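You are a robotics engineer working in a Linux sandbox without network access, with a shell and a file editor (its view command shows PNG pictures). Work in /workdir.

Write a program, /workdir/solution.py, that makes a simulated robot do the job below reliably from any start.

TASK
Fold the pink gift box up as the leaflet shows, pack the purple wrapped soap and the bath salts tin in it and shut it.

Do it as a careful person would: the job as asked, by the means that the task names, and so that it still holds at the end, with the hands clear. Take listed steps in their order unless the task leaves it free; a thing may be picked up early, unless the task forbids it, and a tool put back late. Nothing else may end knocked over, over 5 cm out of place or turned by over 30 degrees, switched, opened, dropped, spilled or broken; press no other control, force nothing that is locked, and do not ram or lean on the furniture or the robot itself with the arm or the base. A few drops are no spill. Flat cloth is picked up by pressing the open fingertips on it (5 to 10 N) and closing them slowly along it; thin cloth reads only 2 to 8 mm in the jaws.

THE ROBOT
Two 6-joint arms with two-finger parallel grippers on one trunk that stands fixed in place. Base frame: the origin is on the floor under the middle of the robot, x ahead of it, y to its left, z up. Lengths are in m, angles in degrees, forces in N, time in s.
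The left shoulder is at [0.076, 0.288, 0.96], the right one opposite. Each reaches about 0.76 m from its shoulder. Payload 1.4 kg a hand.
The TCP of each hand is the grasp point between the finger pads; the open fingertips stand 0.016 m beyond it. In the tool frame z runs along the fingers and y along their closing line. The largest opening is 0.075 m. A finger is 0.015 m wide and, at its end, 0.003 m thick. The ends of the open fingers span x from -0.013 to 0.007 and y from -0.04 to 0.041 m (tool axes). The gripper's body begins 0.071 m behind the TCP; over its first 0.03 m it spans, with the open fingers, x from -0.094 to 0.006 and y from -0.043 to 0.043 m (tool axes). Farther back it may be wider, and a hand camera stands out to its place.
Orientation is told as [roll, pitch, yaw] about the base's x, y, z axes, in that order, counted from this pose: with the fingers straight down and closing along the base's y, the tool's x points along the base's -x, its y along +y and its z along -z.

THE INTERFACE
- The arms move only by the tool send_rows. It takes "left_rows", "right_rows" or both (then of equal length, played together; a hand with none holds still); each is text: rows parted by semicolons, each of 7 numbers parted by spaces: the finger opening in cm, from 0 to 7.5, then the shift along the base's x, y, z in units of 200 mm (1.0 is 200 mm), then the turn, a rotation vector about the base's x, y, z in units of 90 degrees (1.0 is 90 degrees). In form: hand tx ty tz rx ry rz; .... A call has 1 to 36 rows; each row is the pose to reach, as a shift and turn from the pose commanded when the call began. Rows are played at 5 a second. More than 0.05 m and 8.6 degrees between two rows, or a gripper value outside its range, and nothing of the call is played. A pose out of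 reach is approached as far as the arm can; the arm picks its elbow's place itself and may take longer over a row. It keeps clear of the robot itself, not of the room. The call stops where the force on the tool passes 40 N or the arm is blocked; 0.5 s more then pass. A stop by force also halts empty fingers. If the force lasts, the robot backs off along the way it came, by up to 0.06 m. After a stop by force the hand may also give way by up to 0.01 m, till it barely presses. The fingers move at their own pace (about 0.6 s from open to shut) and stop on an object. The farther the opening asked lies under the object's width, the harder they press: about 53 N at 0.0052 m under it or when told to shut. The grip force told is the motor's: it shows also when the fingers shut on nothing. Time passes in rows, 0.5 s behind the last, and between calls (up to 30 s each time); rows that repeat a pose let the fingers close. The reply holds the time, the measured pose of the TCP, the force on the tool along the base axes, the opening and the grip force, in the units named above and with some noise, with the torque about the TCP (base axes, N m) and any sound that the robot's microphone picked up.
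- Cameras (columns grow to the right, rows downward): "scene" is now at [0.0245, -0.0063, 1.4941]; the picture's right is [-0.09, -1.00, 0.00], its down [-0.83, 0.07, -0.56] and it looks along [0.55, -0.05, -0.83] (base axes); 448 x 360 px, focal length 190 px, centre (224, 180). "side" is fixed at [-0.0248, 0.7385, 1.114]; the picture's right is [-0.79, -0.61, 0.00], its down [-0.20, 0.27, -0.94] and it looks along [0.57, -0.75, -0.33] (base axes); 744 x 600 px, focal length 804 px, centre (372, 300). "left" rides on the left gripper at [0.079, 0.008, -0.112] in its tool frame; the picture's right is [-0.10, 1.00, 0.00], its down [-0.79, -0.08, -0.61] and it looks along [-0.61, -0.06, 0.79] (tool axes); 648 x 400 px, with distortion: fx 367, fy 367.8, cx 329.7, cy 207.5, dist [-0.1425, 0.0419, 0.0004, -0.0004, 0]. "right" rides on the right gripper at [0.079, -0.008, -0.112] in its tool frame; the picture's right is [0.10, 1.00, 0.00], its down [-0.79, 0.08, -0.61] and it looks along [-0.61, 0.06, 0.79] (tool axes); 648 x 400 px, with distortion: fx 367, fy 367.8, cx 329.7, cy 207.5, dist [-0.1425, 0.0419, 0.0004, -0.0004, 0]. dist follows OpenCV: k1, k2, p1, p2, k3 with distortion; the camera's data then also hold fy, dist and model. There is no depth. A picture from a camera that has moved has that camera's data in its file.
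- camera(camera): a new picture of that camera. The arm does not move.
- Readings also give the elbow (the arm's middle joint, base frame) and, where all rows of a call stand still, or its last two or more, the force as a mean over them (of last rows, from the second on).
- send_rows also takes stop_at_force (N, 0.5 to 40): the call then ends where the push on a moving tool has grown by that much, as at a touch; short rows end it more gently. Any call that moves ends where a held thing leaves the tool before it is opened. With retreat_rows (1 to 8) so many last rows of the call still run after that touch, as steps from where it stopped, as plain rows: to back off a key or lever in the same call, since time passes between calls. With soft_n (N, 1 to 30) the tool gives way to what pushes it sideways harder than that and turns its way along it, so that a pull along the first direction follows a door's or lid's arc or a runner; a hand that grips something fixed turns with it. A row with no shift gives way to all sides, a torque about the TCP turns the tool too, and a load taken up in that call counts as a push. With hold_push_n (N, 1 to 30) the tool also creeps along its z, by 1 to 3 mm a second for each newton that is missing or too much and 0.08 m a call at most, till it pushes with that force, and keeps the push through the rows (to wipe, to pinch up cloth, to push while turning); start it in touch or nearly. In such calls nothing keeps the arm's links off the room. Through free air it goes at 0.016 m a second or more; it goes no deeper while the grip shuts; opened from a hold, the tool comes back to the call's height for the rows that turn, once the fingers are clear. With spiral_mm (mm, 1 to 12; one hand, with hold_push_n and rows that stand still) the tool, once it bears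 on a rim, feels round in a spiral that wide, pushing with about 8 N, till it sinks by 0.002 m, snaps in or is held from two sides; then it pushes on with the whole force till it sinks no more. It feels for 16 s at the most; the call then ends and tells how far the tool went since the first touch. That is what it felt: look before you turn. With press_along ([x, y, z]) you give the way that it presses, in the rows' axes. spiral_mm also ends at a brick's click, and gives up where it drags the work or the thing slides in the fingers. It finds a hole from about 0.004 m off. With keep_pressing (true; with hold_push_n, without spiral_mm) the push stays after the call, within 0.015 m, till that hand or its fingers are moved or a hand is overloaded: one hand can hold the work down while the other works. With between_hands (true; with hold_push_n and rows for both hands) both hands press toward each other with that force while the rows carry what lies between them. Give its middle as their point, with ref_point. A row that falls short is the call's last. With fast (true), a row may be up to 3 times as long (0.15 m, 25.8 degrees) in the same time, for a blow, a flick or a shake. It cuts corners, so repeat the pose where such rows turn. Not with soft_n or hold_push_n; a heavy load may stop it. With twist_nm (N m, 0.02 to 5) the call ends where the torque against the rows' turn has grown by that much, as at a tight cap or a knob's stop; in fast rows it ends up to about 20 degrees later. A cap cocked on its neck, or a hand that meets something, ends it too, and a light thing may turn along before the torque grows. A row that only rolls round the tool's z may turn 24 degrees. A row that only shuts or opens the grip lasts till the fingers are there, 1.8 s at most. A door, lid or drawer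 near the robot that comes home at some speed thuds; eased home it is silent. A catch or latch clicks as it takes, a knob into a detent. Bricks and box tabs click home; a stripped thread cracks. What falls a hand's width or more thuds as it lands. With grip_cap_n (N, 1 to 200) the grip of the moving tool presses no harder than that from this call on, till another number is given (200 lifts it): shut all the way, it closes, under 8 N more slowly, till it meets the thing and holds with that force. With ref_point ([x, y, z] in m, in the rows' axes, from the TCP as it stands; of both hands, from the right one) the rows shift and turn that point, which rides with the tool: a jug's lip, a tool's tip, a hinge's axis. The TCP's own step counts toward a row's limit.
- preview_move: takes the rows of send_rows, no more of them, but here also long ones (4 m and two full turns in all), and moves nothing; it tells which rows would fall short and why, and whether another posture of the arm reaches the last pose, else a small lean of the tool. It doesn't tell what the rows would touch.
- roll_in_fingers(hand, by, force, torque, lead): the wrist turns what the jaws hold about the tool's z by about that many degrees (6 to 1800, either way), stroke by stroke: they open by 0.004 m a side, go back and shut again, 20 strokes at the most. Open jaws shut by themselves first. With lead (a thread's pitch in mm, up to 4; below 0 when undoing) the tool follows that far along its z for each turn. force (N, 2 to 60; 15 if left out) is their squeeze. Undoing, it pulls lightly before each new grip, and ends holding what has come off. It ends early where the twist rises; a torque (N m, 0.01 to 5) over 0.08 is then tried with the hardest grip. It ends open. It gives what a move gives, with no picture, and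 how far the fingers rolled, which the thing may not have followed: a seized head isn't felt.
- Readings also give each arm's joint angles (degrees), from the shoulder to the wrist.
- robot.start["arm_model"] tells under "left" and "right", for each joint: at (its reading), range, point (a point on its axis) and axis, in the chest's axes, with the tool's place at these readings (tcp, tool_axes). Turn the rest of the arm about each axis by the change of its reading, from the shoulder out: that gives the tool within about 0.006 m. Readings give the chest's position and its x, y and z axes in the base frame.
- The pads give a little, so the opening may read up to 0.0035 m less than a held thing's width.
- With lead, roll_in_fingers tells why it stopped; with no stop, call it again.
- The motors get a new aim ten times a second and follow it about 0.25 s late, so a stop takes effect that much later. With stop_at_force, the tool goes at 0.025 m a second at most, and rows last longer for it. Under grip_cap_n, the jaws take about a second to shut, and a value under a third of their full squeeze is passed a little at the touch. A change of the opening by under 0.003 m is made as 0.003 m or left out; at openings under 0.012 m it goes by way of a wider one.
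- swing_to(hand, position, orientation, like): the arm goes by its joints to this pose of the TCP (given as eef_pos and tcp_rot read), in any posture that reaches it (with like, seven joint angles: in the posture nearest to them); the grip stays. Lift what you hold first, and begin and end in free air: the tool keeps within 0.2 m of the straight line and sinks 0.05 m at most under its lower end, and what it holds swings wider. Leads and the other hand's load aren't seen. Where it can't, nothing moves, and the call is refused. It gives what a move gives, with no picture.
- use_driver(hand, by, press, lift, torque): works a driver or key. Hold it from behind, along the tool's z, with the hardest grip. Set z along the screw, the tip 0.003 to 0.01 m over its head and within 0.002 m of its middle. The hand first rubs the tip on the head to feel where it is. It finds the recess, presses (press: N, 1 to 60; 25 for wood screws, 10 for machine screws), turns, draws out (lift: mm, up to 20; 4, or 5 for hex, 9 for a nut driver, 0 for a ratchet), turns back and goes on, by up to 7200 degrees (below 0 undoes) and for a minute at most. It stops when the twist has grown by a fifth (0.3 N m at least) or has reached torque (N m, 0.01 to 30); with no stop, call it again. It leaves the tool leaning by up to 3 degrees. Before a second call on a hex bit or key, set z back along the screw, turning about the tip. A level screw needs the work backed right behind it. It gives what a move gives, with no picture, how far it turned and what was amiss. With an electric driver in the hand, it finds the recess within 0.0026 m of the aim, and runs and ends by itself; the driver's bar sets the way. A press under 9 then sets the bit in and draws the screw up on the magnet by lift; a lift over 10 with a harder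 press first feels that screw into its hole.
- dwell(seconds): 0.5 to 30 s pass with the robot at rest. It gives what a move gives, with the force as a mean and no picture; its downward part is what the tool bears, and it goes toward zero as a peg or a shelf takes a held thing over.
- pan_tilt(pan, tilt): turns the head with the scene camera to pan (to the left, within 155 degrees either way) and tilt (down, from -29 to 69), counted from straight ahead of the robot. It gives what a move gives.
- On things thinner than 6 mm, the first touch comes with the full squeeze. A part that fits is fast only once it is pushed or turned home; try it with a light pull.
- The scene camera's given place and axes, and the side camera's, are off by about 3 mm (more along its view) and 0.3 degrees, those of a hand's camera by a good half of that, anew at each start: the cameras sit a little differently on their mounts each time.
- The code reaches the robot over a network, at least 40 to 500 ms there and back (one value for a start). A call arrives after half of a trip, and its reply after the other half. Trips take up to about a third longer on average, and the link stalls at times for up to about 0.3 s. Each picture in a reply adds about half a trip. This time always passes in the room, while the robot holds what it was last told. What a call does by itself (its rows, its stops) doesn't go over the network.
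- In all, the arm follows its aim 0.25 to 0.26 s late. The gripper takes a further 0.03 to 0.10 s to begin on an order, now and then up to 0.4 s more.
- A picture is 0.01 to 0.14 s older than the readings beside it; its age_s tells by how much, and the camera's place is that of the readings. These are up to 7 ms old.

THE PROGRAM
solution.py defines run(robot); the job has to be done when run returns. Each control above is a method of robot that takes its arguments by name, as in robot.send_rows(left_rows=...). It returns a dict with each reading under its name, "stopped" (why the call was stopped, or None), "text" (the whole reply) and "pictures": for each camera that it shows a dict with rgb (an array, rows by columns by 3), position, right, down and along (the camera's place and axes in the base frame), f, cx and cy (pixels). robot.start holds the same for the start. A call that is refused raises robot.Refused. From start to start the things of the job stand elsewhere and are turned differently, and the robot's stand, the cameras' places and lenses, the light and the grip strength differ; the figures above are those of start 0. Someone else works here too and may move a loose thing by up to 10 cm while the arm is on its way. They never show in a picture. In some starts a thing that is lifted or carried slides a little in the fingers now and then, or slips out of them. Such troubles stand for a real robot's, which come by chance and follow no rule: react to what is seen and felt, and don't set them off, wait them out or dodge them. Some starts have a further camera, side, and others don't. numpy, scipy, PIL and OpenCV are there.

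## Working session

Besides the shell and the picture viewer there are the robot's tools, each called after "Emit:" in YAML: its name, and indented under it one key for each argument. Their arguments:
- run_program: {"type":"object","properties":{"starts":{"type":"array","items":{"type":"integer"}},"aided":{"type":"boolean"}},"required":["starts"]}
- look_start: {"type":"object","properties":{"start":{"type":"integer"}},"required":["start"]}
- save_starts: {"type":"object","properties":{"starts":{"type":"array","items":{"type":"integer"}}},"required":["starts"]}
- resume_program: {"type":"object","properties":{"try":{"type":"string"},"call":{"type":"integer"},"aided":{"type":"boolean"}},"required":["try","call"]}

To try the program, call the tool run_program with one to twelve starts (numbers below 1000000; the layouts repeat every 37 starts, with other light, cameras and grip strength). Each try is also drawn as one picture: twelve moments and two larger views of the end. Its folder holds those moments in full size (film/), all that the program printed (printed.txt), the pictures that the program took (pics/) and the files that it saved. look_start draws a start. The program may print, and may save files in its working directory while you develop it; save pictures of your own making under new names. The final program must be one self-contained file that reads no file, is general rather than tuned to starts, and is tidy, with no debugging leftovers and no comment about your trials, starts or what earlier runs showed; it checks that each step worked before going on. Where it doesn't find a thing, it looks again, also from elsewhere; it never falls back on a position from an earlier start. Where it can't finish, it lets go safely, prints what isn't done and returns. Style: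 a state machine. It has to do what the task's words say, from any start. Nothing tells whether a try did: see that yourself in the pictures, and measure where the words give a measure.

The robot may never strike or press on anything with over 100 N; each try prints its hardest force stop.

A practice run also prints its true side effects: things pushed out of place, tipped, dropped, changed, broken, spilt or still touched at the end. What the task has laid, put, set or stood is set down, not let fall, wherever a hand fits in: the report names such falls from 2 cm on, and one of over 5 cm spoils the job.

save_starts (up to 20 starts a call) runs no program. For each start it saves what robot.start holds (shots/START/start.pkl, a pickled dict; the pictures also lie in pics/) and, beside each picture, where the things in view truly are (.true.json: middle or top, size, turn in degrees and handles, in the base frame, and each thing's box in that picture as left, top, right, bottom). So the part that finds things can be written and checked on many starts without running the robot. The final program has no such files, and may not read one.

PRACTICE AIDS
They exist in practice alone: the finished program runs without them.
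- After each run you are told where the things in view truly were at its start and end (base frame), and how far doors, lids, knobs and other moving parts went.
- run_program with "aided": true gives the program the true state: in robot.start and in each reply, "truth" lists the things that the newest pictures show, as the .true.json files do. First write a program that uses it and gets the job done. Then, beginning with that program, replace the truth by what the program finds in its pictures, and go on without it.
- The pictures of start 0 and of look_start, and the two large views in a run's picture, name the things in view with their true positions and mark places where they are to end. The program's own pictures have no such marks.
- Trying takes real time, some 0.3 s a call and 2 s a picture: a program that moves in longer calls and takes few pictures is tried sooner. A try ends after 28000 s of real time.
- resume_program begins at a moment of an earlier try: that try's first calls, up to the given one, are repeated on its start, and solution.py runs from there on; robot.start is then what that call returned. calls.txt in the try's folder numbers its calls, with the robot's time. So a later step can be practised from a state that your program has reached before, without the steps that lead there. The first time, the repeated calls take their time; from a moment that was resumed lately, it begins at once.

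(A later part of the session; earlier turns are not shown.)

```bash
cd /workdir; cat src/40_motion.py src/50_planner.py
```

```text
# ---------------------------------------------------------------- moving the arms

# The joints trail their command by friction (radians), and give way to a load (N m per radian).
LAG = np.radians([0.25, 0.8, 0.5, 0.5, 0.45, 0.38])
STIFFNESS = np.array([80, 80, 80, 10, 10, 10.0])
HOME = {hand: frame(DOWN, (0.30, y, 0.95)) for hand, y in zip(HANDS, (0.42, -0.42))}

# A point of a move: the tool's pose, the opening (m) and the force (N) to push with. None keeps what was.
Key = collections.namedtuple('Key', 'pose opening push', defaults=(None, None, None))


def camera_pose(picture):
    return frame(square([picture['right'], picture['down'], picture['along']]), picture['position'])


def backed(pose, distance):
    return pose @ shift(-EZ * distance)


def raised(pose, height):
    return shift(EZ * height) @ pose


def tip_gap(A, B):
    return gap(A @ shift(TIP), B @ shift(TIP))


def steps_in(change, step, turn_step):
    return max(np.linalg.norm(change[:3]) / step, np.degrees(np.linalg.norm(change[3:])) / turn_step)


def between(a, b, t):
    """The key that lies at t on the fingertips' straight way from a to b."""
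    d = tip_gap(b.pose, a.pose) * t
    return Key(shift(d[:3]) @ about(apply(a.pose, TIP), d[3:]) @ a.pose, b.opening, a.push + (b.push - a.push) * t)


class Arm:
    """One arm: its calibration, and what it has been told."""

    def __init__(self, rig, hand):
        start = rig.reading
        self.rig, self.hand = rig, hand
        self.nominal = self.chain = Chain(start['arm_model'][hand], np.array(start['chest position']))
        self.calibrated = None
        self.mount = self.lens = inv(self.read()) @ camera_pose(start['pictures'][hand])
        self.sight = View(start['pictures'][hand], self.mount)
        self.hide(self.sight, 0.04, np.eye(4))
        # In the tool frame: the point that pushes, and the corners of what the hand carries.
        self.contact, self.load = TIP, None
        self.stop()

    def stop(self):
        """Takes the place where the arm is for the one that it was sent to."""
        self.commanded, self.goal, self.opening = self.read(), self.joints(), min(self.width(), 0.075)
        self.push, self.lag, self.adrift = NONE, np.zeros(6), True

    def read(self):
        return frame(from_rpy(self.rig.reading[self.hand + '_tcp_rot']), self.rig.reading[self.hand + '_eef_pos'])

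    def width(self):
        return max(self.rig.reading[self.hand + '_grip_width'], 0)

    def joints(self):
        return self.nominal.solve([self.read()])[0][0]

    def pose(self):
        return self.chain.poses(self.joints())[0]

    def aim(self):
        return self.chain.poses(self.goal)[0]

    def miss(self):
        """From where the point of contact is to where it should be."""
        return apply(self.aim(), self.contact) - apply(self.pose(), self.contact)

    def go(self, *keys, **options):
        self.rig.move({self: keys}, **options)

    def swing(self, pose):
        """Goes to a pose in free air, after which the robot's command is known exactly."""
        joints = self.chain.solve([pose])[0][0]
        target = self.nominal.poses(joints)[0]
        self.rig.call('swing_to', hand=self.hand, position=target[:3, 3].tolist(),
                      orientation=to_rpy(target[:3, :3]).tolist(), like=np.insert(np.degrees(joints), 2, 0).tolist())
        self.commanded, self.goal, self.lag, self.adrift = target, joints, np.zeros(6), False

    def settle(self, tries=2, within=0.0008):
        """Leans each joint against its friction till the tool is at its aim."""
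        for _ in range(tries):
            if np.linalg.norm(self.miss()) < within:
                break
            joints = self.joints()
            error, lead = self.goal - joints, self.nominal.solve([self.commanded])[0][0] - joints
            size = np.where(error * lead > 0, np.clip(np.abs(lead), 0.6 * LAG, 2 * LAG), 0.8 * LAG)
            self.lag = np.where(np.abs(error) > np.radians(0.04), np.sign(error) * size, 0.5 * lead)
            self.go(Key())

    def commands(self, keys):
        """What to tell the robot so that the tool passes these keys and pushes as they say."""
        path, short = self.chain.solve([key.pose for key in keys])
        beyond = np.abs(np.clip(path, self.chain.low, self.chain.high) - path)
        if short.max() > 0.015 or beyond.max() > 0.2 or np.abs(np.diff(np.r_[[self.goal], path], axis=0)).max() > 0.7:
            raise Setback(f'the {self.hand} arm cannot follow')
        leads = []
        for joints, key in zip(path, keys):
            change = joints - self.goal
            self.lag = np.where(np.abs(change) > 1e-4, np.clip(self.lag + 3 * change, -LAG, LAG), self.lag)
            self.goal, self.opening, self.push = joints, key.opening, key.push
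            load = np.r_[key.push, np.cross(key.pose[:3, :3] @ self.contact, key.push)]
            leads.append(self.lag + (self.chain.jacobian(joints).T @ load / STIFFNESS if load.any() else 0))
        poses = self.nominal.poses(np.clip(path + leads, self.chain.low + 0.03, self.chain.high - 0.03))
        return [Key(pose, key.opening, NONE) for pose, key in zip(poses, keys)]

    def hide(self, view, opening, tool):
        for part in hand_parts(round(opening, 3))[:3]:
            view.hide(apply(tool, part))

    def hide_whole(self, view):
        joints = self.joints()
        for part in hand_parts(round(self.width(), 3)):
            view.hide(apply(self.pose(), part), 8)
        places = [apply(T[0], p) for T, p in zip(self.chain.links(joints), self.chain.point)]
        ball = np.r_[np.eye(3), -np.eye(3)] * 0.05
        for a, b in zip(places[1:], places[2:]):
            view.hide(np.r_[a + ball, b + ball], 2)

    def picture(self):
        picture = self.rig.call('camera', camera=self.hand)['pictures'][self.hand]
        joints = self.nominal.solve([camera_pose(picture) @ inv(self.mount)])[0][0]
        tool = self.chain.poses(joints)[0]
        view = View(picture, tool @ self.lens)
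        view.joints = joints
        self.hide(view, self.width(), tool)
        self.rig.arms[OTHER[self.hand]].hide_whole(view)
        return view


class Rig:
    """The robot, with its newest readings and what it has heard."""

    def __init__(self, robot):
        self.robot, self.reading, self.heard = robot, robot.start, ''
        self.arms = {hand: Arm(self, hand) for hand in HANDS}

    def call(self, name, **arguments):
        try:
            reply = getattr(self.robot, name)(**arguments)
        except self.robot.Refused as refusal:
            raise Setback(f'{name} was refused: {refusal}') from None
        if 'left_eef_pos' in reply:
            self.reading = reply
        self.heard += ' '.join(re.findall('heard:.*', reply['text']))
        return reply

    def wait(self, seconds):
        self.call('dwell', seconds=seconds)

    def picture(self):
        picture = self.call('camera', camera='scene')['pictures']['scene']
        view = View(picture, camera_pose(picture))
        for arm in self.arms.values():
            arm.hide_whole(view)
        return view

    def move(self, keys, step=0.03, turn_step=6.0, hold=0, carrying=False, **options):
        """Takes one or both arms through their keys, in rows of at most step (m) and turn_step (degrees)."""
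        now = {arm: Key(arm.aim(), arm.opening, arm.push) for arm in keys}
        paths = {arm: [] for arm in keys}
        for stage in zip(*keys.values()):
            stage = [key if isinstance(key, Key) else Key(key) for key in stage]
            then = {arm: Key(*(old if new is None else new for old, new in zip(now[arm], key)))
                    for arm, key in zip(keys, stage)}
            count = int(max(max(steps_in(tip_gap(then[arm].pose, now[arm].pose), step, turn_step),
                                np.linalg.norm(then[arm].push - now[arm].push) / 3) for arm in keys)) + 1
            for arm in keys:
                paths[arm] += [between(now[arm], then[arm], (i + 1) / count) for i in range(count)]
            now = then
        try:
            self.play({arm: arm.commands(path + path[-1:] * hold) for arm, path in paths.items()}, carrying, options)
        except Setback:
            for arm in keys:
                arm.stop()
            raise

    def play(self, commands, carrying, options):
        queue = collections.deque(zip(*commands.values()))
        while queue:
            rows, last = [], [Key(arm.commanded, None, NONE) for arm in commands]
            while queue and len(rows) < 36:
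                if max(steps_in(gap(b.pose, a.pose), 0.049, 8.5) for a, b in zip(last, queue[0])) > 1:
                    queue.appendleft([between(a, b, 0.5) for a, b in zip(last, queue[0])])
                else:
                    last = queue.popleft()
                    rows.append(last)
            text = {}
            for arm, column in zip(commands, zip(*rows)):
                numbers = [(key.opening * 100, *gap(key.pose, arm.commanded) / np.repeat([0.2, np.pi / 2], 3)) for key in column]
                text[arm.hand + '_rows'] = '; '.join(' '.join(f'{x:.5f}' for x in row) for row in numbers)
            reply = self.call('send_rows', **text, **options)
            stopped = reply['stopped']
            for arm, key in zip(commands, last):
                arm.commanded = arm.read() if stopped else key.pose
                arm.adrift |= bool(stopped) or 'out of reach' in reply['text']
            if stopped and (carrying or 'left the tool' not in stopped):
                raise Setback(stopped.split(';')[0])
            if stopped:
                queue.extendleft(rows[max(int(re.search(r'row (\d+)', stopped)[1]) - 1, 0):][::-1])
# ---------------------------------------------------------------- planning
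# "Room" is a clearance on a common scale: 1 where it is ample, 0 where none is left.

def shortfall(room):
    """What it costs to have only this much room."""
    return np.where(room > 0, np.maximum(1 - room, 0) ** 2 + 0.03 * np.maximum(2.5 - room, 0), np.inf)


def card_room(box, poses, opening, touch=(), skip=()):
    """Per pose, the room between the hand and the card. The fingertips may meet the panels in touch."""
    def need(z, touched):
        return np.where(touched, np.interp(z, (-0.06, -0.015, 0), (0.005, -0.002, -0.008)), np.interp(z, (-0.06, 0), (0.007, 0.002)))

    keep, touched = (np.isin(RIM.panel, [PANELS.index(name) for name in names]) for names in (set(PANELS) - set(skip), touch))
    local = (box.rim[keep] - poses[:, None, :3, 3]) @ poses[:, :3, :3]
    spare = (hand_distance(local, opening) - HALF_CARD * MM - need(local[..., 2], touched[keep])).min(1)
    hand = np.vstack(hand_parts(round(opening, 3)))
    points = apply(poses, hand)
    for name in {'base', 'back wall', 'lid', 'front wall', *SIDES} - set(skip):
        spare = np.minimum(spare, (box.block(name).distance(points) - need(hand[:, 2], name in touch)).min(1))
    return spare / 0.006


class Ways:
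    """The ways in which a hand might do its part, cheapest first.

    trace gives an option's tool poses, one for each of boxes. It also sets the option's cost, and its support
    if it presses on a point that must have the table under it. An option may name the hand that it is for.
    """

    def __init__(self, options, trace, boxes, opening, touch=(), skip=(), ignore=()):
        poses, room = np.array([trace(option) for option in options]), np.full(len(options), 9.0)
        for k, box in enumerate(boxes):
            left = room > 0
            if box and left.any():
                room[left] = np.minimum(room[left], card_room(box, poses[left, k], opening, touch, skip))
        cost = shortfall(room) + [option.cost for option in options]
        order = np.argsort(cost)[:np.isfinite(cost).sum()]
        self.options, self.poses, self.cost = [options[i] for i in order], poses[order], cost[order]
        self.opening, self.ignore = opening, ignore
        self.hands = np.array([getattr(option, 'hand', '') for option in self.options])
        self.support = np.reshape([getattr(option, 'support', 2 * EX) for option in self.options], (-1, 3))


class Shape:
    """An arm in one posture, as an obstacle to the other."""

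    def __init__(self, arm, joints, opening):
        (points,), radii = arm.chain.body(joints, round(opening, 3))
        self.hand, self.centres, self.radii = cKDTree(points[radii == 0]), points[radii > 0], radii[radii > 0]

    def room(self, arm, joints, opening):
        points, radii = arm.chain.body(joints, round(opening, 3))
        to_arm = (np.linalg.norm(points[:, :, None] - self.centres, axis=-1) - self.radii).min(-1)
        return ((np.minimum(self.hand.query(points, distance_upper_bound=0.15)[0], to_arm) - radii).min(1) - 0.014) / 0.02


class Planner:
    """Knows the furniture. Picks the ways to work, the places for the box and the paths through free air."""
    CORE = patch((-0.04, 0.04), (-0.03, 0.085))

    def __init__(self, rig, table, leaflet, tray):
        self.arms, self.random = rig.arms, np.random.default_rng(0)
        self.edge, self.table = table, Block(table, (0, -2, -0.06), (2, 2, 0))
        slope = leaflet @ frame(turn(EY * np.arctan2(LEAFLET.back, LEAFLET.height)))
        self.things = {'leaflet': Block(slope, (0, -LEAFLET.width / 2, -0.1),
                                        (0.2, LEAFLET.width / 2, np.hypot(LEAFLET.back, LEAFLET.height))),
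                       'tray': Block(tray, (*-TRAY / 2, 0), (*TRAY / 2, 0.026))}

    def inland(self, points):
        return apply(inv(self.edge), points)[..., 0]

    def clearance(self, arm, joints, opening, touching=True, ignore=()):
        """Per posture, the room between an arm and the robot and the furniture. Touching fingers may meet the table."""
        points, radii = arm.chain.body(joints, round(opening, 3))
        fingers = np.r_[np.vstack(hand_parts(round(opening, 3)))[:, 2] > -0.045, np.zeros((radii > 0).sum(), bool)]
        from_column = np.linalg.norm(points[:, :-6, :2] - arm.chain.point[0, :2], axis=-1) - radii[:-6]
        rooms = [(from_column - 0.1) / 0.03, (self.table.distance(points) - radii - 0.003 + fingers * touching) / 0.012]
        rooms += [(block.distance(points) - radii - 0.005) / 0.02
                  for block in (TRUNK, SHELF, *(self.things[name] for name in self.things if name not in ignore))]
        return np.min([room.min(1) for room in rooms], 0)

    def picks(self, ways, arm, moved):
        """The best of the ways for one arm, were the box moved by this much."""
        if not ways.options:
            return []
        poses = moved @ ways.poses
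        joints, ease = (v.reshape(*poses.shape[:2], -1) for v in arm.chain.ease(poses.reshape(-1, 4, 4)))
        smooth = np.abs(np.diff(joints, axis=1)).max((1, 2), initial=0) < 1.8
        room = np.where(smooth & (ways.hands != OTHER[arm.hand]) & (self.inland(apply(moved, ways.support)) > 0.008), ease.min((1, 2)), -1)
        order = np.argsort(ways.cost + shortfall(room))[:min((room > 0).sum(), 24)]
        if not len(order):
            return []
        clear = self.clearance(arm, joints[order].reshape(-1, 6), ways.opening, True, ways.ignore).reshape(len(order), -1)
        cost = ways.cost[order] + shortfall(np.minimum(room[order], clear.min(1)))
        return [SimpleNamespace(**{**vars(ways.options[i]), 'cost': c}, arm=arm, poses=poses[i], joints=joints[i])
                for c, i in sorted(zip(cost, order)) if np.isfinite(c)]

    def best(self, roles, moved=np.eye(4), bound=np.inf):
        """Cost and picks for a worker alone, or for a worker and a holder that keep clear of each other."""
        best = bound, None
        for hand, arm in self.arms.items():
            workers = self.picks(roles[0], arm, moved)
            if not workers or workers[0].cost >= best[0]:
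                continue
            if len(roles) == 1:
                best = workers[0].cost, workers[:1]
                continue
            for holder in self.picks(roles[1], self.arms[OTHER[hand]], moved):
                rivals = [worker for worker in workers[:10] if worker.cost + holder.cost < best[0]]
                if rivals:
                    room = Shape(holder.arm, holder.joints[-1], roles[1].opening).room(
                        arm, np.concatenate([worker.joints for worker in rivals]), roles[0].opening)
                    cost = shortfall(room.reshape(len(rivals), -1).min(1)) + [holder.cost + worker.cost for worker in rivals]
                    if cost.min() < best[0]:
                        best = cost.min(), [rivals[cost.argmin()], holder]
        return best if best[1] else (np.inf, None)

    def stations(self, box):
        """A grid of moves of the box, the cell that leaves it be, and how much room it has in each cell."""
        x, y, yaw = *box.place[:2, 3], heading(box.place)
        dx, dy = np.arange(-10, 11) * 0.03, np.arange(-14, 15) * 0.04
        dx = dx[(dx == 0) | (np.abs(self.inland(box.place[:3, 3]) + dx - 0.14) < 0.13)]
        dy = dy[(dy == 0) | (np.abs(y + dy - 0.08) < 0.28)]
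        moves = np.array([[[lying(x + a, y + b, yaw + c) @ inv(box.place) for c in range(0, 360, 15)] for b in dy] for a in dx])
        here, flat = (np.abs(dx).argmin(), np.abs(dy).argmin(), 0), moves.reshape(-1, 4, 4)
        points = apply(flat, box.rim[::2])
        room = np.min([block.distance(points).min(1) for block in (SHELF, *self.things.values())], 0) / 0.02 - 0.3
        room = np.minimum(room, self.inland(apply(flat @ box.place, self.CORE)).min(1) / 0.01).reshape(moves.shape[:3])
        return moves, here, np.where(room >= min(room[here], 0), np.maximum(room, 0.05), -1)

    def carries(self, grips, moves, here, fit):
        """Per cell, the cost of getting the box there; and a function that gives the first leg of that way."""
        cells, links = np.arange(fit.size).reshape(fit.shape), []
        free, holds = np.flatnonzero(fit > 0), list(itertools.product(self.arms.values(), range(len(grips.options))))
        steps = [d for d in itertools.product((-1, 0, 1), repeat=3) if d > (0, 0, 0)]
        nearby = [np.roll(np.pad(cells, [(1, 1), (1, 1), (0, 0)], constant_values=-1), d, (0, 1, 2))[1:-1, 1:-1].ravel() for d in steps]
        for n, (arm, i) in enumerate(holds, 1):
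            joints, room, moved = np.zeros((fit.size + 1, 6)), np.full(fit.size + 1, -1.0), moves.reshape(-1, 4, 4)[free]
            joints[free], room[free] = arm.chain.ease(moved @ grips.poses[i, -1])
            room[free] = np.where(self.inland(apply(moved, grips.support[i:i + 1]))[:, 0] > 0.01, room[free], -1)
            near = np.flatnonzero(room > 0.3)
            if len(near):
                room[near] = np.minimum(room[near], self.clearance(arm, joints[near], grips.opening))
            near = np.flatnonzero(room > 0.3)
            links.append((near, near + n * fit.size, 0.06 + (grips.cost[i] + shortfall(room[near])) / 6))
            for d, others in zip(steps, nearby):
                a = near[(room[others[near]] > 0.3) & (np.abs(joints[near] - joints[others[near]]).max(1) < 0.6)]
                tight = shortfall(np.minimum(fit.flat[a], fit.flat[others[a]]))
                links.append((a + n * fit.size, others[a] + n * fit.size, 0.006 * np.linalg.norm(d) + 0.1 * tight))
        size = fit.size * (len(holds) + 1)
        starts, ends, lengths = map(np.concatenate, zip(*links or [(free[:0],) * 3]))
        cost, before = dijkstra(coo_matrix((lengths, (starts, ends)), (size, size)), False, cells[here], True)

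        def first_leg(cell):
            nodes = [cell]
            while before[nodes[0]] >= 0:
                nodes.insert(0, before[nodes[0]])
            leg = list(itertools.takewhile(lambda node: node >= fit.size, nodes[1:]))
            arm, i = holds[leg[0] // fit.size - 1]
            return SimpleNamespace(**vars(grips.options[i]), arm=arm, moves=[moves.reshape(-1, 4, 4)[node % fit.size] for node in leg])

        return cost[:fit.size], first_leg

    def station(self, box, plans, grips, bound):
        """The first leg toward a place where the plans, with the way there, cost less than bound; or None."""
        moves, here, fit = self.stations(box)
        way_there, first_leg = self.carries(grips, moves, here, fit)
        way_there = np.where(way_there > 0, way_there + 0.3 * shortfall(fit.ravel()), np.inf)
        floor, best = [sum(ways.cost.min(initial=9) for ways in roles) + 0.05 for roles in plans], None
        for cell in np.argsort(way_there):
            total = way_there[cell] + sum(floor)
            if total + 0.15 >= bound:
                break
            for roles, least in zip(plans, floor):
                if total < bound:
                    total += self.best(roles, moves.reshape(-1, 4, 4)[cell], bound - total + least)[0] - least
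            if total < bound:
                bound, best = total, cell
        return None if best is None else first_leg(best)

    def free_room(self, arm, joints, opening, box):
        """Per posture, the room of an arm that should touch nothing."""
        poses, other = arm.chain.poses(joints), self.arms[OTHER[arm.hand]]
        solved, room = arm.chain.ease(poses)
        room = np.where(np.abs(solved - joints).max(1) < 0.01, room + 0.5, -1)
        if arm.load is not None:
            load = apply(poses, (arm.load[:, None] + arm.load).reshape(-1, 3) / 2)
            room = np.minimum(room, np.min([box.block(name).distance(load).min(1) for name in PANELS], 0) / 0.008)
        return np.min([room, self.clearance(arm, joints, opening, False), card_room(box, poses, opening) / 2.5,
                       Shape(other, other.goal, other.opening).room(arm, joints, opening)], 0)

    def path(self, arm, pose, opening, box):
        """Postures along a way through free air to a pose."""
        start, (end, home) = arm.goal, arm.chain.solve([pose, HOME[arm.hand]])[0]

        def routes():
            yield ()
            for a, b in ((0.035, 0), (0.04, 0.04), (0.08, 0.08), (0.02, 0.1), (0.1, 0.02), (0.14, 0.14)):
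                yield arm.chain.solve([raised(arm.aim(), a), raised(pose, b)])[0]
            for _ in range(120):
                via = start + np.sort(self.random.random(2))[:, None] * (end - start)
                via[:, :5] += (home - via)[:, :5] * self.random.uniform(0, 0.8)
                yield via + self.random.normal((0, -0.15, -0.1, 0, 0, 0), 0.15, (2, 6))

        need, best = min(1, self.free_room(arm, np.array([start, end]), opening, box).min() - 0.05), (-np.inf, None)
        for via in routes():
            path = np.concatenate([np.linspace(a, b, int(np.abs(b - a) @ [10, 10, 10, 5, 5, 4]) + 3)[1:]
                                   for a, b in zip([start, *via], [*via, end])])
            best = max(best, (self.free_room(arm, path, opening, box).min(), path), key=lambda pair: pair[0])
            if best[0] >= need:
                break
        if best[0] < min(need - 0.4, 0):
            raise Setback(f'no clear way for the {arm.hand} arm')
        return best[1]
```

```bash
cd /workdir; cat src/60_bench.py src/80_job.py
```

```text
# ---------------------------------------------------------------- keeping track of the box

WOBBLE = 0.002, 0.5
RANGES = {name: (-6, 120) for name in PANELS}


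def convincing(fit):
    return fit.count > 50 and fit.share > 0.6 and not fit.missed


class Bench:
    """The workplace: the arms, the furniture, the box as it was last seen, and the looking that keeps them known."""

    def __init__(self, rig):
        self.rig, self.arms, self.planner = rig, rig.arms, None
        self.box, self.gifts = Box(np.eye(4)), gifts()
        # Hinges that rest on the table or are locked, and the ranges of those that were moved since the last look.
        self.fixed, self.unsure, self.guesses = dict(self.box.angle), {}, []
        self.clicks, self.packed, self.hunted = 0, [], None
        self.random = np.random.default_rng(0)

    def survey(self, pan):
        """Finds the furniture and the box with the head's camera."""
        self.rig.call('pan_tilt', pan=pan, tilt=57)
        view = self.rig.picture()
        table, sure = find_table([view])
        leaflet, sure_too = find_leaflet([view], table)
        view.hide(leaflet_corners(leaflet), 1)
        tray, _ = find_tray([view], table @ shift((0.18, -0.1, 0)), (0.18, 0.45))
        fit = max((find_box(view, box, table) for box in [self.box, *self.guesses]), key=lambda fit: fit.score)
        if min(sure, sure_too) < 0.4 or fit.count < 40 or fit.share < 0.4:
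            raise Setback('the table, the leaflet or the box is not to be seen')
        self.planner, self.box = Planner(self.rig, table, leaflet, tray), self.box.at(fit.box.place)

    def travel(self, arm, pose, opening=None):
        """Takes an arm through free air to a pose."""
        arm.chain, arm.contact = arm.calibrated or arm.chain, TIP
        opening = arm.opening if opening is None else opening
        path = self.planner.path(arm, pose, max(opening, arm.width()), self.box)
        keys = [Key(pose, opening, NONE) for pose in arm.chain.poses(path)]
        if arm.load is not None:
            return arm.go(*keys, step=0.02, carrying=True)
        arm.go(*keys, step=0.04, turn_step=7.5, grip_cap_n=200)
        if arm.adrift and self.planner.free_room(arm, arm.goal[None], opening, self.box)[0] > 0.8:
            arm.swing(pose)

    def park(self, *arms):
        for arm in arms:
            if steps_in(gap(arm.aim(), HOME[arm.hand]), 0.03, 10) > 1:
                self.travel(arm, HOME[arm.hand])

    def release(self):
        """Sets down what a hand carries, eases off, opens the fingers and backs both hands away from the card."""
        for arm in self.arms.values():
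            with contextlib.suppress(Setback):
                if arm.load is not None and arm.width() > 0.03:
                    arm.go(raised(arm.aim(), TABLE + 0.006 - apply(arm.aim(), arm.load)[:, 2].min()), step=0.005, stop_at_force=8)
            arm.load = None
            if self.planner and self.planner.free_room(arm, arm.goal[None], arm.opening, self.box)[0] < 1:
                with contextlib.suppress(Setback):
                    arm.go(Key(arm.pose(), min(arm.width() + 0.015, 0.075), NONE), hold=2, grip_cap_n=200)
                with contextlib.suppress(Setback):
                    arm.go(raised(backed(arm.aim(), 0.04), 0.02), raised(backed(arm.aim(), 0.04), 0.05), step=0.012)

    def clear_hands(self):
        for arm in self.arms.values():
            with contextlib.suppress(Setback):
                self.park(arm)

    def locked(self):
        """Whether the front wall's tabs have clicked and it stands as it should. From then on it holds the sides too."""
        angle = self.box.angle
        if self.clicks and angle['front wall'] > 83 and abs(angle['wall top'] + angle['inner wall'] - 179) < 15:
            self.fixed.update(zip(FRONT, (89.5, 85, 94)), **dict.fromkeys(FRONT_EARS, 90), **dict.fromkeys(SIDES, 89))
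            self.box = self.box.bent(self.fixed)
            return True
        self.clicks = 0
        return False

    def holds(self, gift):
        x, y, _ = np.abs(apply(inv(self.box.place), gift.place[:3, 3]))
        return x < 0.06 and y < 0.045

    def find(self, gift):
        """Looks for a gift where it was, then on the tray, in the box and round these."""
        things, self.hunted = self.planner.things, None
        spots = [gift.place[:3, 3]] * (gift.place is not None) + [things['tray'].pose[:3, 3], self.box.place[:3, 3]]
        spots += [spots[-2] + d for d in ring(0.12, 5)] + [spots[-1] + d for d in ring(0.17, 5)]
        things.pop(gift.name, None)
        gift.place, views = None, []
        while spots:
            spot = np.r_[spots.pop(0)[:2], TABLE + 0.023]
            plans = [view for arm in self.arms.values() if arm.calibrated for view in self.viewpoints(arm, spot, 0.2, 0.3, 20)]
            if not plans:
                continue
            views.append(self.take(max(plans, key=lambda view: 3 * self.shows(view, spot) - 0.12 * view.distance)))
            found = gift.find(views[-1:], spot, 0.2)
            if found is not None and self.shows(views[-1], found[:3, 3]) < 0.8 and gift.place is None:
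                spots.insert(0, found[:3, 3])
                gift.place = found
            elif found is not None:
                gift.place = found
                self.packed = [other for other in self.gifts if (self.holds(gift) if other is gift else other in self.packed)]
                if gift not in self.packed:
                    things[gift.name] = gift.block()
                return
        raise Setback(f'the {gift.name} is not to be seen')

    def shows(self, view, spot):
        """How well a view shows the surroundings of a spot: from 0 to 1."""
        pixels, depth = view.project(spot + ring(0.045, 12))
        unhidden = self.box.cast(view.pose[:3, 3], view.rays(pixels))[0] * depth < 1
        return np.mean(view.read(view.clear, pixels) * unhidden) * min(1, 0.3 + unit(view.pose[:3, 3] - spot)[2])

    def other(self, arm):
        return self.arms[OTHER[arm.hand]]

    def hinges(self, free=3.0):
        """How far each hinge may be from the angle that it is believed to have."""
        return {name: 8.0 if name in self.unsure else 0.7 if name in self.fixed else free for name in PANELS}

    def expect(self, angles, *guesses, low=-30, high=30):
        """Notes the angles that hinges should have after a step, and others that they may have if it failed."""
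        for name, angle in angles.items():
            self.fixed.pop(name, None)
            self.unsure[name] = max(min(angle + low, self.box.angle[name] - 6), -6), angle + high
        self.box, self.guesses = self.box.bent(angles), [self.box.bent(guess) for guess in guesses]

    def approach(self, arm, pose, opening):
        """Brings a hand near the card, makes sure that the card is still there, and corrects the arm by what it sees."""
        self.travel(arm, pose, opening)
        self.glance(arm)

    def glance(self, arm):
        view = arm.picture()
        fit = refine([view], self.box, 0.0015, self.hinges(1.5), WOBBLE)
        if fit.expected > 40 and fit.share < 0.45:
            raise Setback('the box is not as it was')
        arm.chain = arm.chain.adjusted(0, fit.views[0].pose @ inv(view.pose))
        self.box = fit.box.bent(self.fixed)

    def viewpoints(self, arm, target, near=0.17, far=0.32, count=40):
        """Postures in free air from which the arm's camera sees a point, and the views from them."""
        draw, n = self.random.uniform, 30 * count
        lean = np.radians(draw(0, 45, n)) * way(draw(0, 360, n))
        R = (Rotation.from_rotvec(np.c_[lean.real, lean.imag, np.zeros(n)]) * Rotation.from_rotvec(draw(0, 2 * np.pi, (n, 1)) * EZ)).as_matrix() @ DOWN
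        spot = apply(arm.lens, np.c_[draw(-0.35, 0.35, n), draw(-0.35, -0.05, n), np.ones(n)] * draw(near, far, (n, 1)))
        poses = np.tile(np.eye(4), (n, 1, 1))
        poses[:, :3, :3], poses[:, :3, 3] = R, target - np.einsum('nij,nj->ni', R, spot)
        joints, ease = arm.chain.ease(poses)
        joints = joints[(ease > 0.5) & (poses[:, 2, 3] > TABLE + 0.09)][:3 * count]
        if len(joints):
            joints = joints[self.planner.free_room(arm, joints, 0.075, self.box) > 1.2][:count]
        return [self.view_from(arm, posture) for posture in joints]

    @staticmethod
    def view_from(arm, joints):
        view = copy.copy(arm.sight)
        view.arm, view.joints, view.pose = arm, joints, arm.chain.poses(joints)[0] @ arm.lens
        view.distance = np.abs(joints - arm.goal) @ [1, 1, 1, 0.5, 0.5, 0.3]
        return view

    def take(self, plan):
        """Takes the picture that a planned view stands for."""
        if plan.distance > 0.01:
            self.travel(plan.arm, plan.arm.chain.poses(plan.joints)[0], 0.0)
        return plan.arm.picture()

    def calibrate(self, arm):
        """Fits the offsets of an arm's joints, its place and its camera's mount to pictures of the box."""
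        self.park(self.other(arm))
        seen, tried, values = [], [], np.zeros(18)
        for _ in range(14):
            target = self.box.rim[self.random.integers(len(RIM.point))] * 0.4 + self.box.rim.mean(0) * 0.6
            plans = self.viewpoints(arm, target, *((0.17, 0.32) if seen else (0.27, 0.38)))
            if not plans:
                continue
            plan = max(plans, key=lambda view: min(len(view.edges(self.box, 3).depth), 45 if seen else 999) / 30 - 0.15 * view.distance
                       + min((np.linalg.norm((view.joints - joints) * [2, 2, 2, 1, 1, 0.5]) for joints in tried), default=0))
            tried.append(plan.joints)
            fit = self.register(self.take(plan), 0.03 if len(seen) > 1 else 0.07)
            if fit.count > 50 and fit.share > 0.65:
                seen.append(fit)
                values, misfits = fit_arm(arm, seen, values, self.box.place[:3, 3])
                if np.sum(misfits < 3) >= 8:
                    arm.calibrated = arm.chain
                    return
        arm.chain, arm.lens = arm.nominal, arm.mount
        raise Setback(f'the {arm.hand} arm could not be calibrated')

    def register(self, view, reach):
        """Fits the pose of a view that may be far off to the box."""
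        found = copy.copy(view)
        found.pose = self.box.place @ inv(relocate([view], self.box, reach, 12).place) @ view.pose
        fits = [refine([start], self.box, 1e-5, self.hinges(1.0), (0.02, 4), (30, 20, 12, 8, 5, 3)) for start in (view, found)]
        return max(fits, key=lambda fit: fit.score)

    def look(self):
        """Takes pictures, each from where it tells the most, till the box is known again."""
        arms, views, known = [arm for arm in self.arms.values() if arm.calibrated], [], 0
        for arm in arms:
            arm.chain = arm.calibrated
        wanted = np.r_[np.repeat([0.001, 0.001, 0.007], 1), np.radians([1.5 if name in self.unsure else 4 for name in PANELS])]
        prior = np.diag(spreads(0.02, self.hinges(), WOBBLE)[:OWN] ** -2.0)
        for attempt in range(6):
            moved = np.isin(RIM.panel, [PANELS.index(name) for name in self.unsure or PANELS])
            plans = [self.view_from(arm, arm.goal) for arm in arms if not views]
            plans += [view for arm in arms for view in self.viewpoints(arm, self.box.rim[moved].mean(0) * 0.6 + self.box.rim.mean(0) * 0.4, count=20)]
            if not plans:
                continue
            gains = [foreseen(view, self.box, WOBBLE) for view in plans]
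            doubts = [np.sqrt(np.diag(np.linalg.inv(prior + known + gain))) for gain, _ in gains]
            worth = [np.log(min(count, 130) + 1) - np.log(np.maximum(doubt / wanted, 1)).sum() - 0.12 * view.distance - 0.3 * (view.distance > 0.01)
                     for view, doubt, (_, count) in zip(plans, doubts, gains)]
            views = views[-3:] + [self.take(plans[np.argmax(worth)])]
            known = known * 0.7 + gains[np.argmax(worth)][0]
            fit = self.explain(views)
            if fit.count > 50 and fit.share > 0.6:
                self.box = fit.box.bent({name: angle for name, angle in self.fixed.items() if abs(fit.box.angle[name] - angle) < 12})
                if (convincing(fit) or attempt > 2) and (max((fit.doubt[name] for name in self.unsure), default=0) < 2.5 or attempt > 1):
                    self.fixed = {name: angle for name, angle in self.fixed.items() if self.box.angle[name] == angle}
                    self.unsure, self.guesses = {}, []
                    return
        raise Setback('the box is lost')

    def explain(self, views):
        """The state of the box that agrees best with the views."""
        def polished(box, slide=0.005):
            return refine(views, box, slide, self.hinges(), WOBBLE)

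        def scanned(fit, ranges):
            box = fit.box
            for name in PANELS:
                if name in ranges:
                    box = scan(fit.views, box, name, *ranges[name])
            return max(fit, polished(box), key=lambda fit: fit.score)

        best, moving = None, set().union(*map(family, self.unsure)) if len(self.unsure) < 3 else ()
        for reach, swing in ((0, 0), (0.03, 12), (0.13, 45)):
            for box in [self.box, *(guess.at(self.box.place) for guess in self.guesses)]:
                fit = scanned(polished(relocate(views, box, reach, swing, skip=moving) if reach else box), self.unsure)
                best = fit if best is None or fit.score > best.score else best
            if best.missed and best.share > 0.5:
                best = scanned(best, {name: RANGES[name] for name in best.missed if name not in ('base', 'wall top')})
            if convincing(best):
                break
        return best


def fit_arm(arm, fits, values, centre):
    """Sets the arm's calibration by the fitted poses of its views; gives the values and each view's misfit."""
    def use(x):
        arm.chain = arm.nominal.adjusted(x[:6], shift(x[12:15]) @ about(centre, x[15:]))
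        arm.lens = frame(turn(x[9:12]), x[6:9]) @ arm.mount

    def misfits(x):
        use(x)
        return np.einsum('nij,nj->ni', weights, [gap(fit.views[0].pose, pose) for fit, pose in zip(fits, arm.chain.poses(joints) @ arm.lens)])

    joints, prior = np.array([fit.views[0].joints for fit in fits]), np.repeat([0.05, 0.05, 0.002, 0.005, 0.012, 0.015], 3)
    unmodelled = np.diag(np.repeat([0.0008, 0.003], 3) ** 2)
    weights = np.array([np.linalg.inv(np.linalg.cholesky(fit.covariance[OWN:, OWN:] + unmodelled)) for fit in fits])
    values = least_squares(lambda x: np.r_[misfits(x).ravel(), x / prior], values, loss='soft_l1', f_scale=2, x_scale=prior).x
    return values, np.sqrt(np.mean(misfits(values) ** 2, 1))
# ---------------------------------------------------------------- the state machine

class Job:
    """Each state is a method that returns the next state."""

    def __init__(self, robot):
        self.bench = Bench(Rig(robot))
        self.tries, self.met = collections.Counter(), set()
        self.skills, self.skill, self.picks, self.leg = [], None, None, None
        self.legs = self.setbacks = self.surveys = 0

    def run(self):
        state = self.start
        while state:
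            try:
                state = state()
            except Setback as setback:
                print(f'Setback: {setback}')
                self.setbacks += 1
                state = self.give_up if self.setbacks > 30 else self.survey if state in (self.start, self.survey, self.look) else self.recover

    def start(self):
        for arm in self.bench.arms.values():
            arm.swing(HOME[arm.hand])
        return self.survey

    def survey(self):
        bench = self.bench
        self.surveys += 1
        if self.surveys > 8:
            return self.give_up
        if bench.planner:
            bench.clear_hands()
        bench.survey((4, -12, 18)[(self.surveys - 1) % 3])
        if not any(arm.calibrated for arm in bench.arms.values()):
            bench.calibrate(bench.arms['left' if bench.box.place[1, 3] > 0 else 'right'])
        return self.look

    def look(self):
        self.bench.look()
        if self.bench.hunted:
            self.bench.find(self.bench.hunted)
        return self.choose

    def folded(self, name, good, enough, patience):
        """Whether a fold will do: it should rest at good, but after some tries or once it has done so, enough is enough."""
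        angle = self.bench.box.angle[name]
        if angle >= good or angle >= enough and (name in self.met or self.tries[f'fold the {name}'] >= patience):
            self.met.add(name)
            return True
        return False

    def open_steps(self):
        """The skills that would further the first step of the leaflet that is not done."""
        bench, angle = self.bench, self.bench.box.angle
        if not bench.locked():
            if angle['front wall'] > 80 and angle['wall top'] + angle['inner wall'] > 150:
                return [LockFront()]
            return ([Stroke(name) for name in SIDES if not self.folded(name, 76, 55, 6)]
                    or [Ear(name, 108) for name in FRONT_EARS if not self.folded(name, 48, 38, 2)]
                    + [Ear(name, 160) for name in BACK_EARS if not self.folded(name, 83, 62, 2)]
                    or [RollFront()])
        on_lid = ([Stroke(name) for name in WINGS if not self.folded(name, 87, 80, 7)]
                  or [Stroke('flap')] * (not self.folded('flap', 50, 40, 6)))
        if on_lid:
            return on_lid if angle['base'] > 25 else [RaiseBack()]
        if angle['base'] > 10:
            return [SetDown()]
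        loose = [gift for gift in bench.gifts if gift not in bench.packed]
        for gift in loose:
            if gift.place is None:
                bench.find(gift)
        if loose:
            packs = [Pack(gift) for gift in loose]
            return [pack for pack in packs if any(o.cost < 0.9 for o in pack.takes(bench))][:1] or [Pull(loose[0])]
        return [] if angle['back wall'] > 80 and angle['lid'] > 82 else [Shut()]

    def choose(self):
        bench = self.bench
        self.skills = self.open_steps()
        if not self.skills:
            return self.finish
        skills = [skill for skill in self.skills if self.tries[skill.label] < skill.PATIENCE]
        if not skills:
            return self.give_up
        skills = [skill for skill in skills if self.skill and skill.label == self.skill.label] or skills
        rated = []
        for skill in skills:
            plans = skill.plans(bench)
            bests = [bench.planner.best(roles) for roles in plans]
            rated.append((sum(min(cost, 9) for cost, _ in bests), bests[0][1], skill, plans))
        rated.sort(key=lambda entry: entry[0])
        cost, self.picks, self.skill, plans = rated[0]
        if cost > 0.5 * sum(map(len, plans)) and not isinstance(self.skill, Pull) and self.legs < (2 if self.picks else 6):
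            grips = Carry().grips(bench.box)
            for later, (cost, _, skill, plans) in enumerate(rated):
                self.leg = bench.planner.station(bench.box, plans, grips, min(cost, 6) - 0.1) if not (later and self.picks) else None
                if self.leg:
                    self.skill = skill
                    return self.carry
        if not self.picks:
            self.tries[self.skill.label] += 1
            raise Setback(f'no way to {self.skill.label}')
        return self.work

    def prepare(self, arms):
        """Calibrates the arms that are new to the work and parks the idle one. Tells whether the plan still holds."""
        new = [arm for arm in arms if not arm.calibrated]
        for arm in new:
            self.bench.calibrate(arm)
        self.bench.park(*(arm for arm in self.bench.arms.values() if arm is not arms[-1]))
        return not new

    def carry(self):
        if not self.prepare([self.leg.arm]):
            return self.choose
        self.legs += 1
        Carry().do(self.bench, self.leg)
        return self.look

    def work(self):
        if not self.prepare([o.arm for o in self.picks]):
            return self.choose
        self.legs = 0
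        self.tries[self.skill.label] += 1
        self.skill.do(self.bench, *self.picks)
        return self.look

    def recover(self):
        self.bench.release()
        return self.look

    def finish(self):
        self.bench.clear_hands()
        self.bench.rig.wait(20)
        self.bench.look()
        if self.open_steps():
            return self.choose
        self.bench.clear_hands()
        print('The box is folded, packed and shut.')

    def give_up(self):
        self.bench.release()
        self.bench.clear_hands()
        print('Not done:', ', '.join(skill.label for skill in self.skills) or 'finding the box', 'and all that follows.')


def run(robot):
    Job(robot).run()
```

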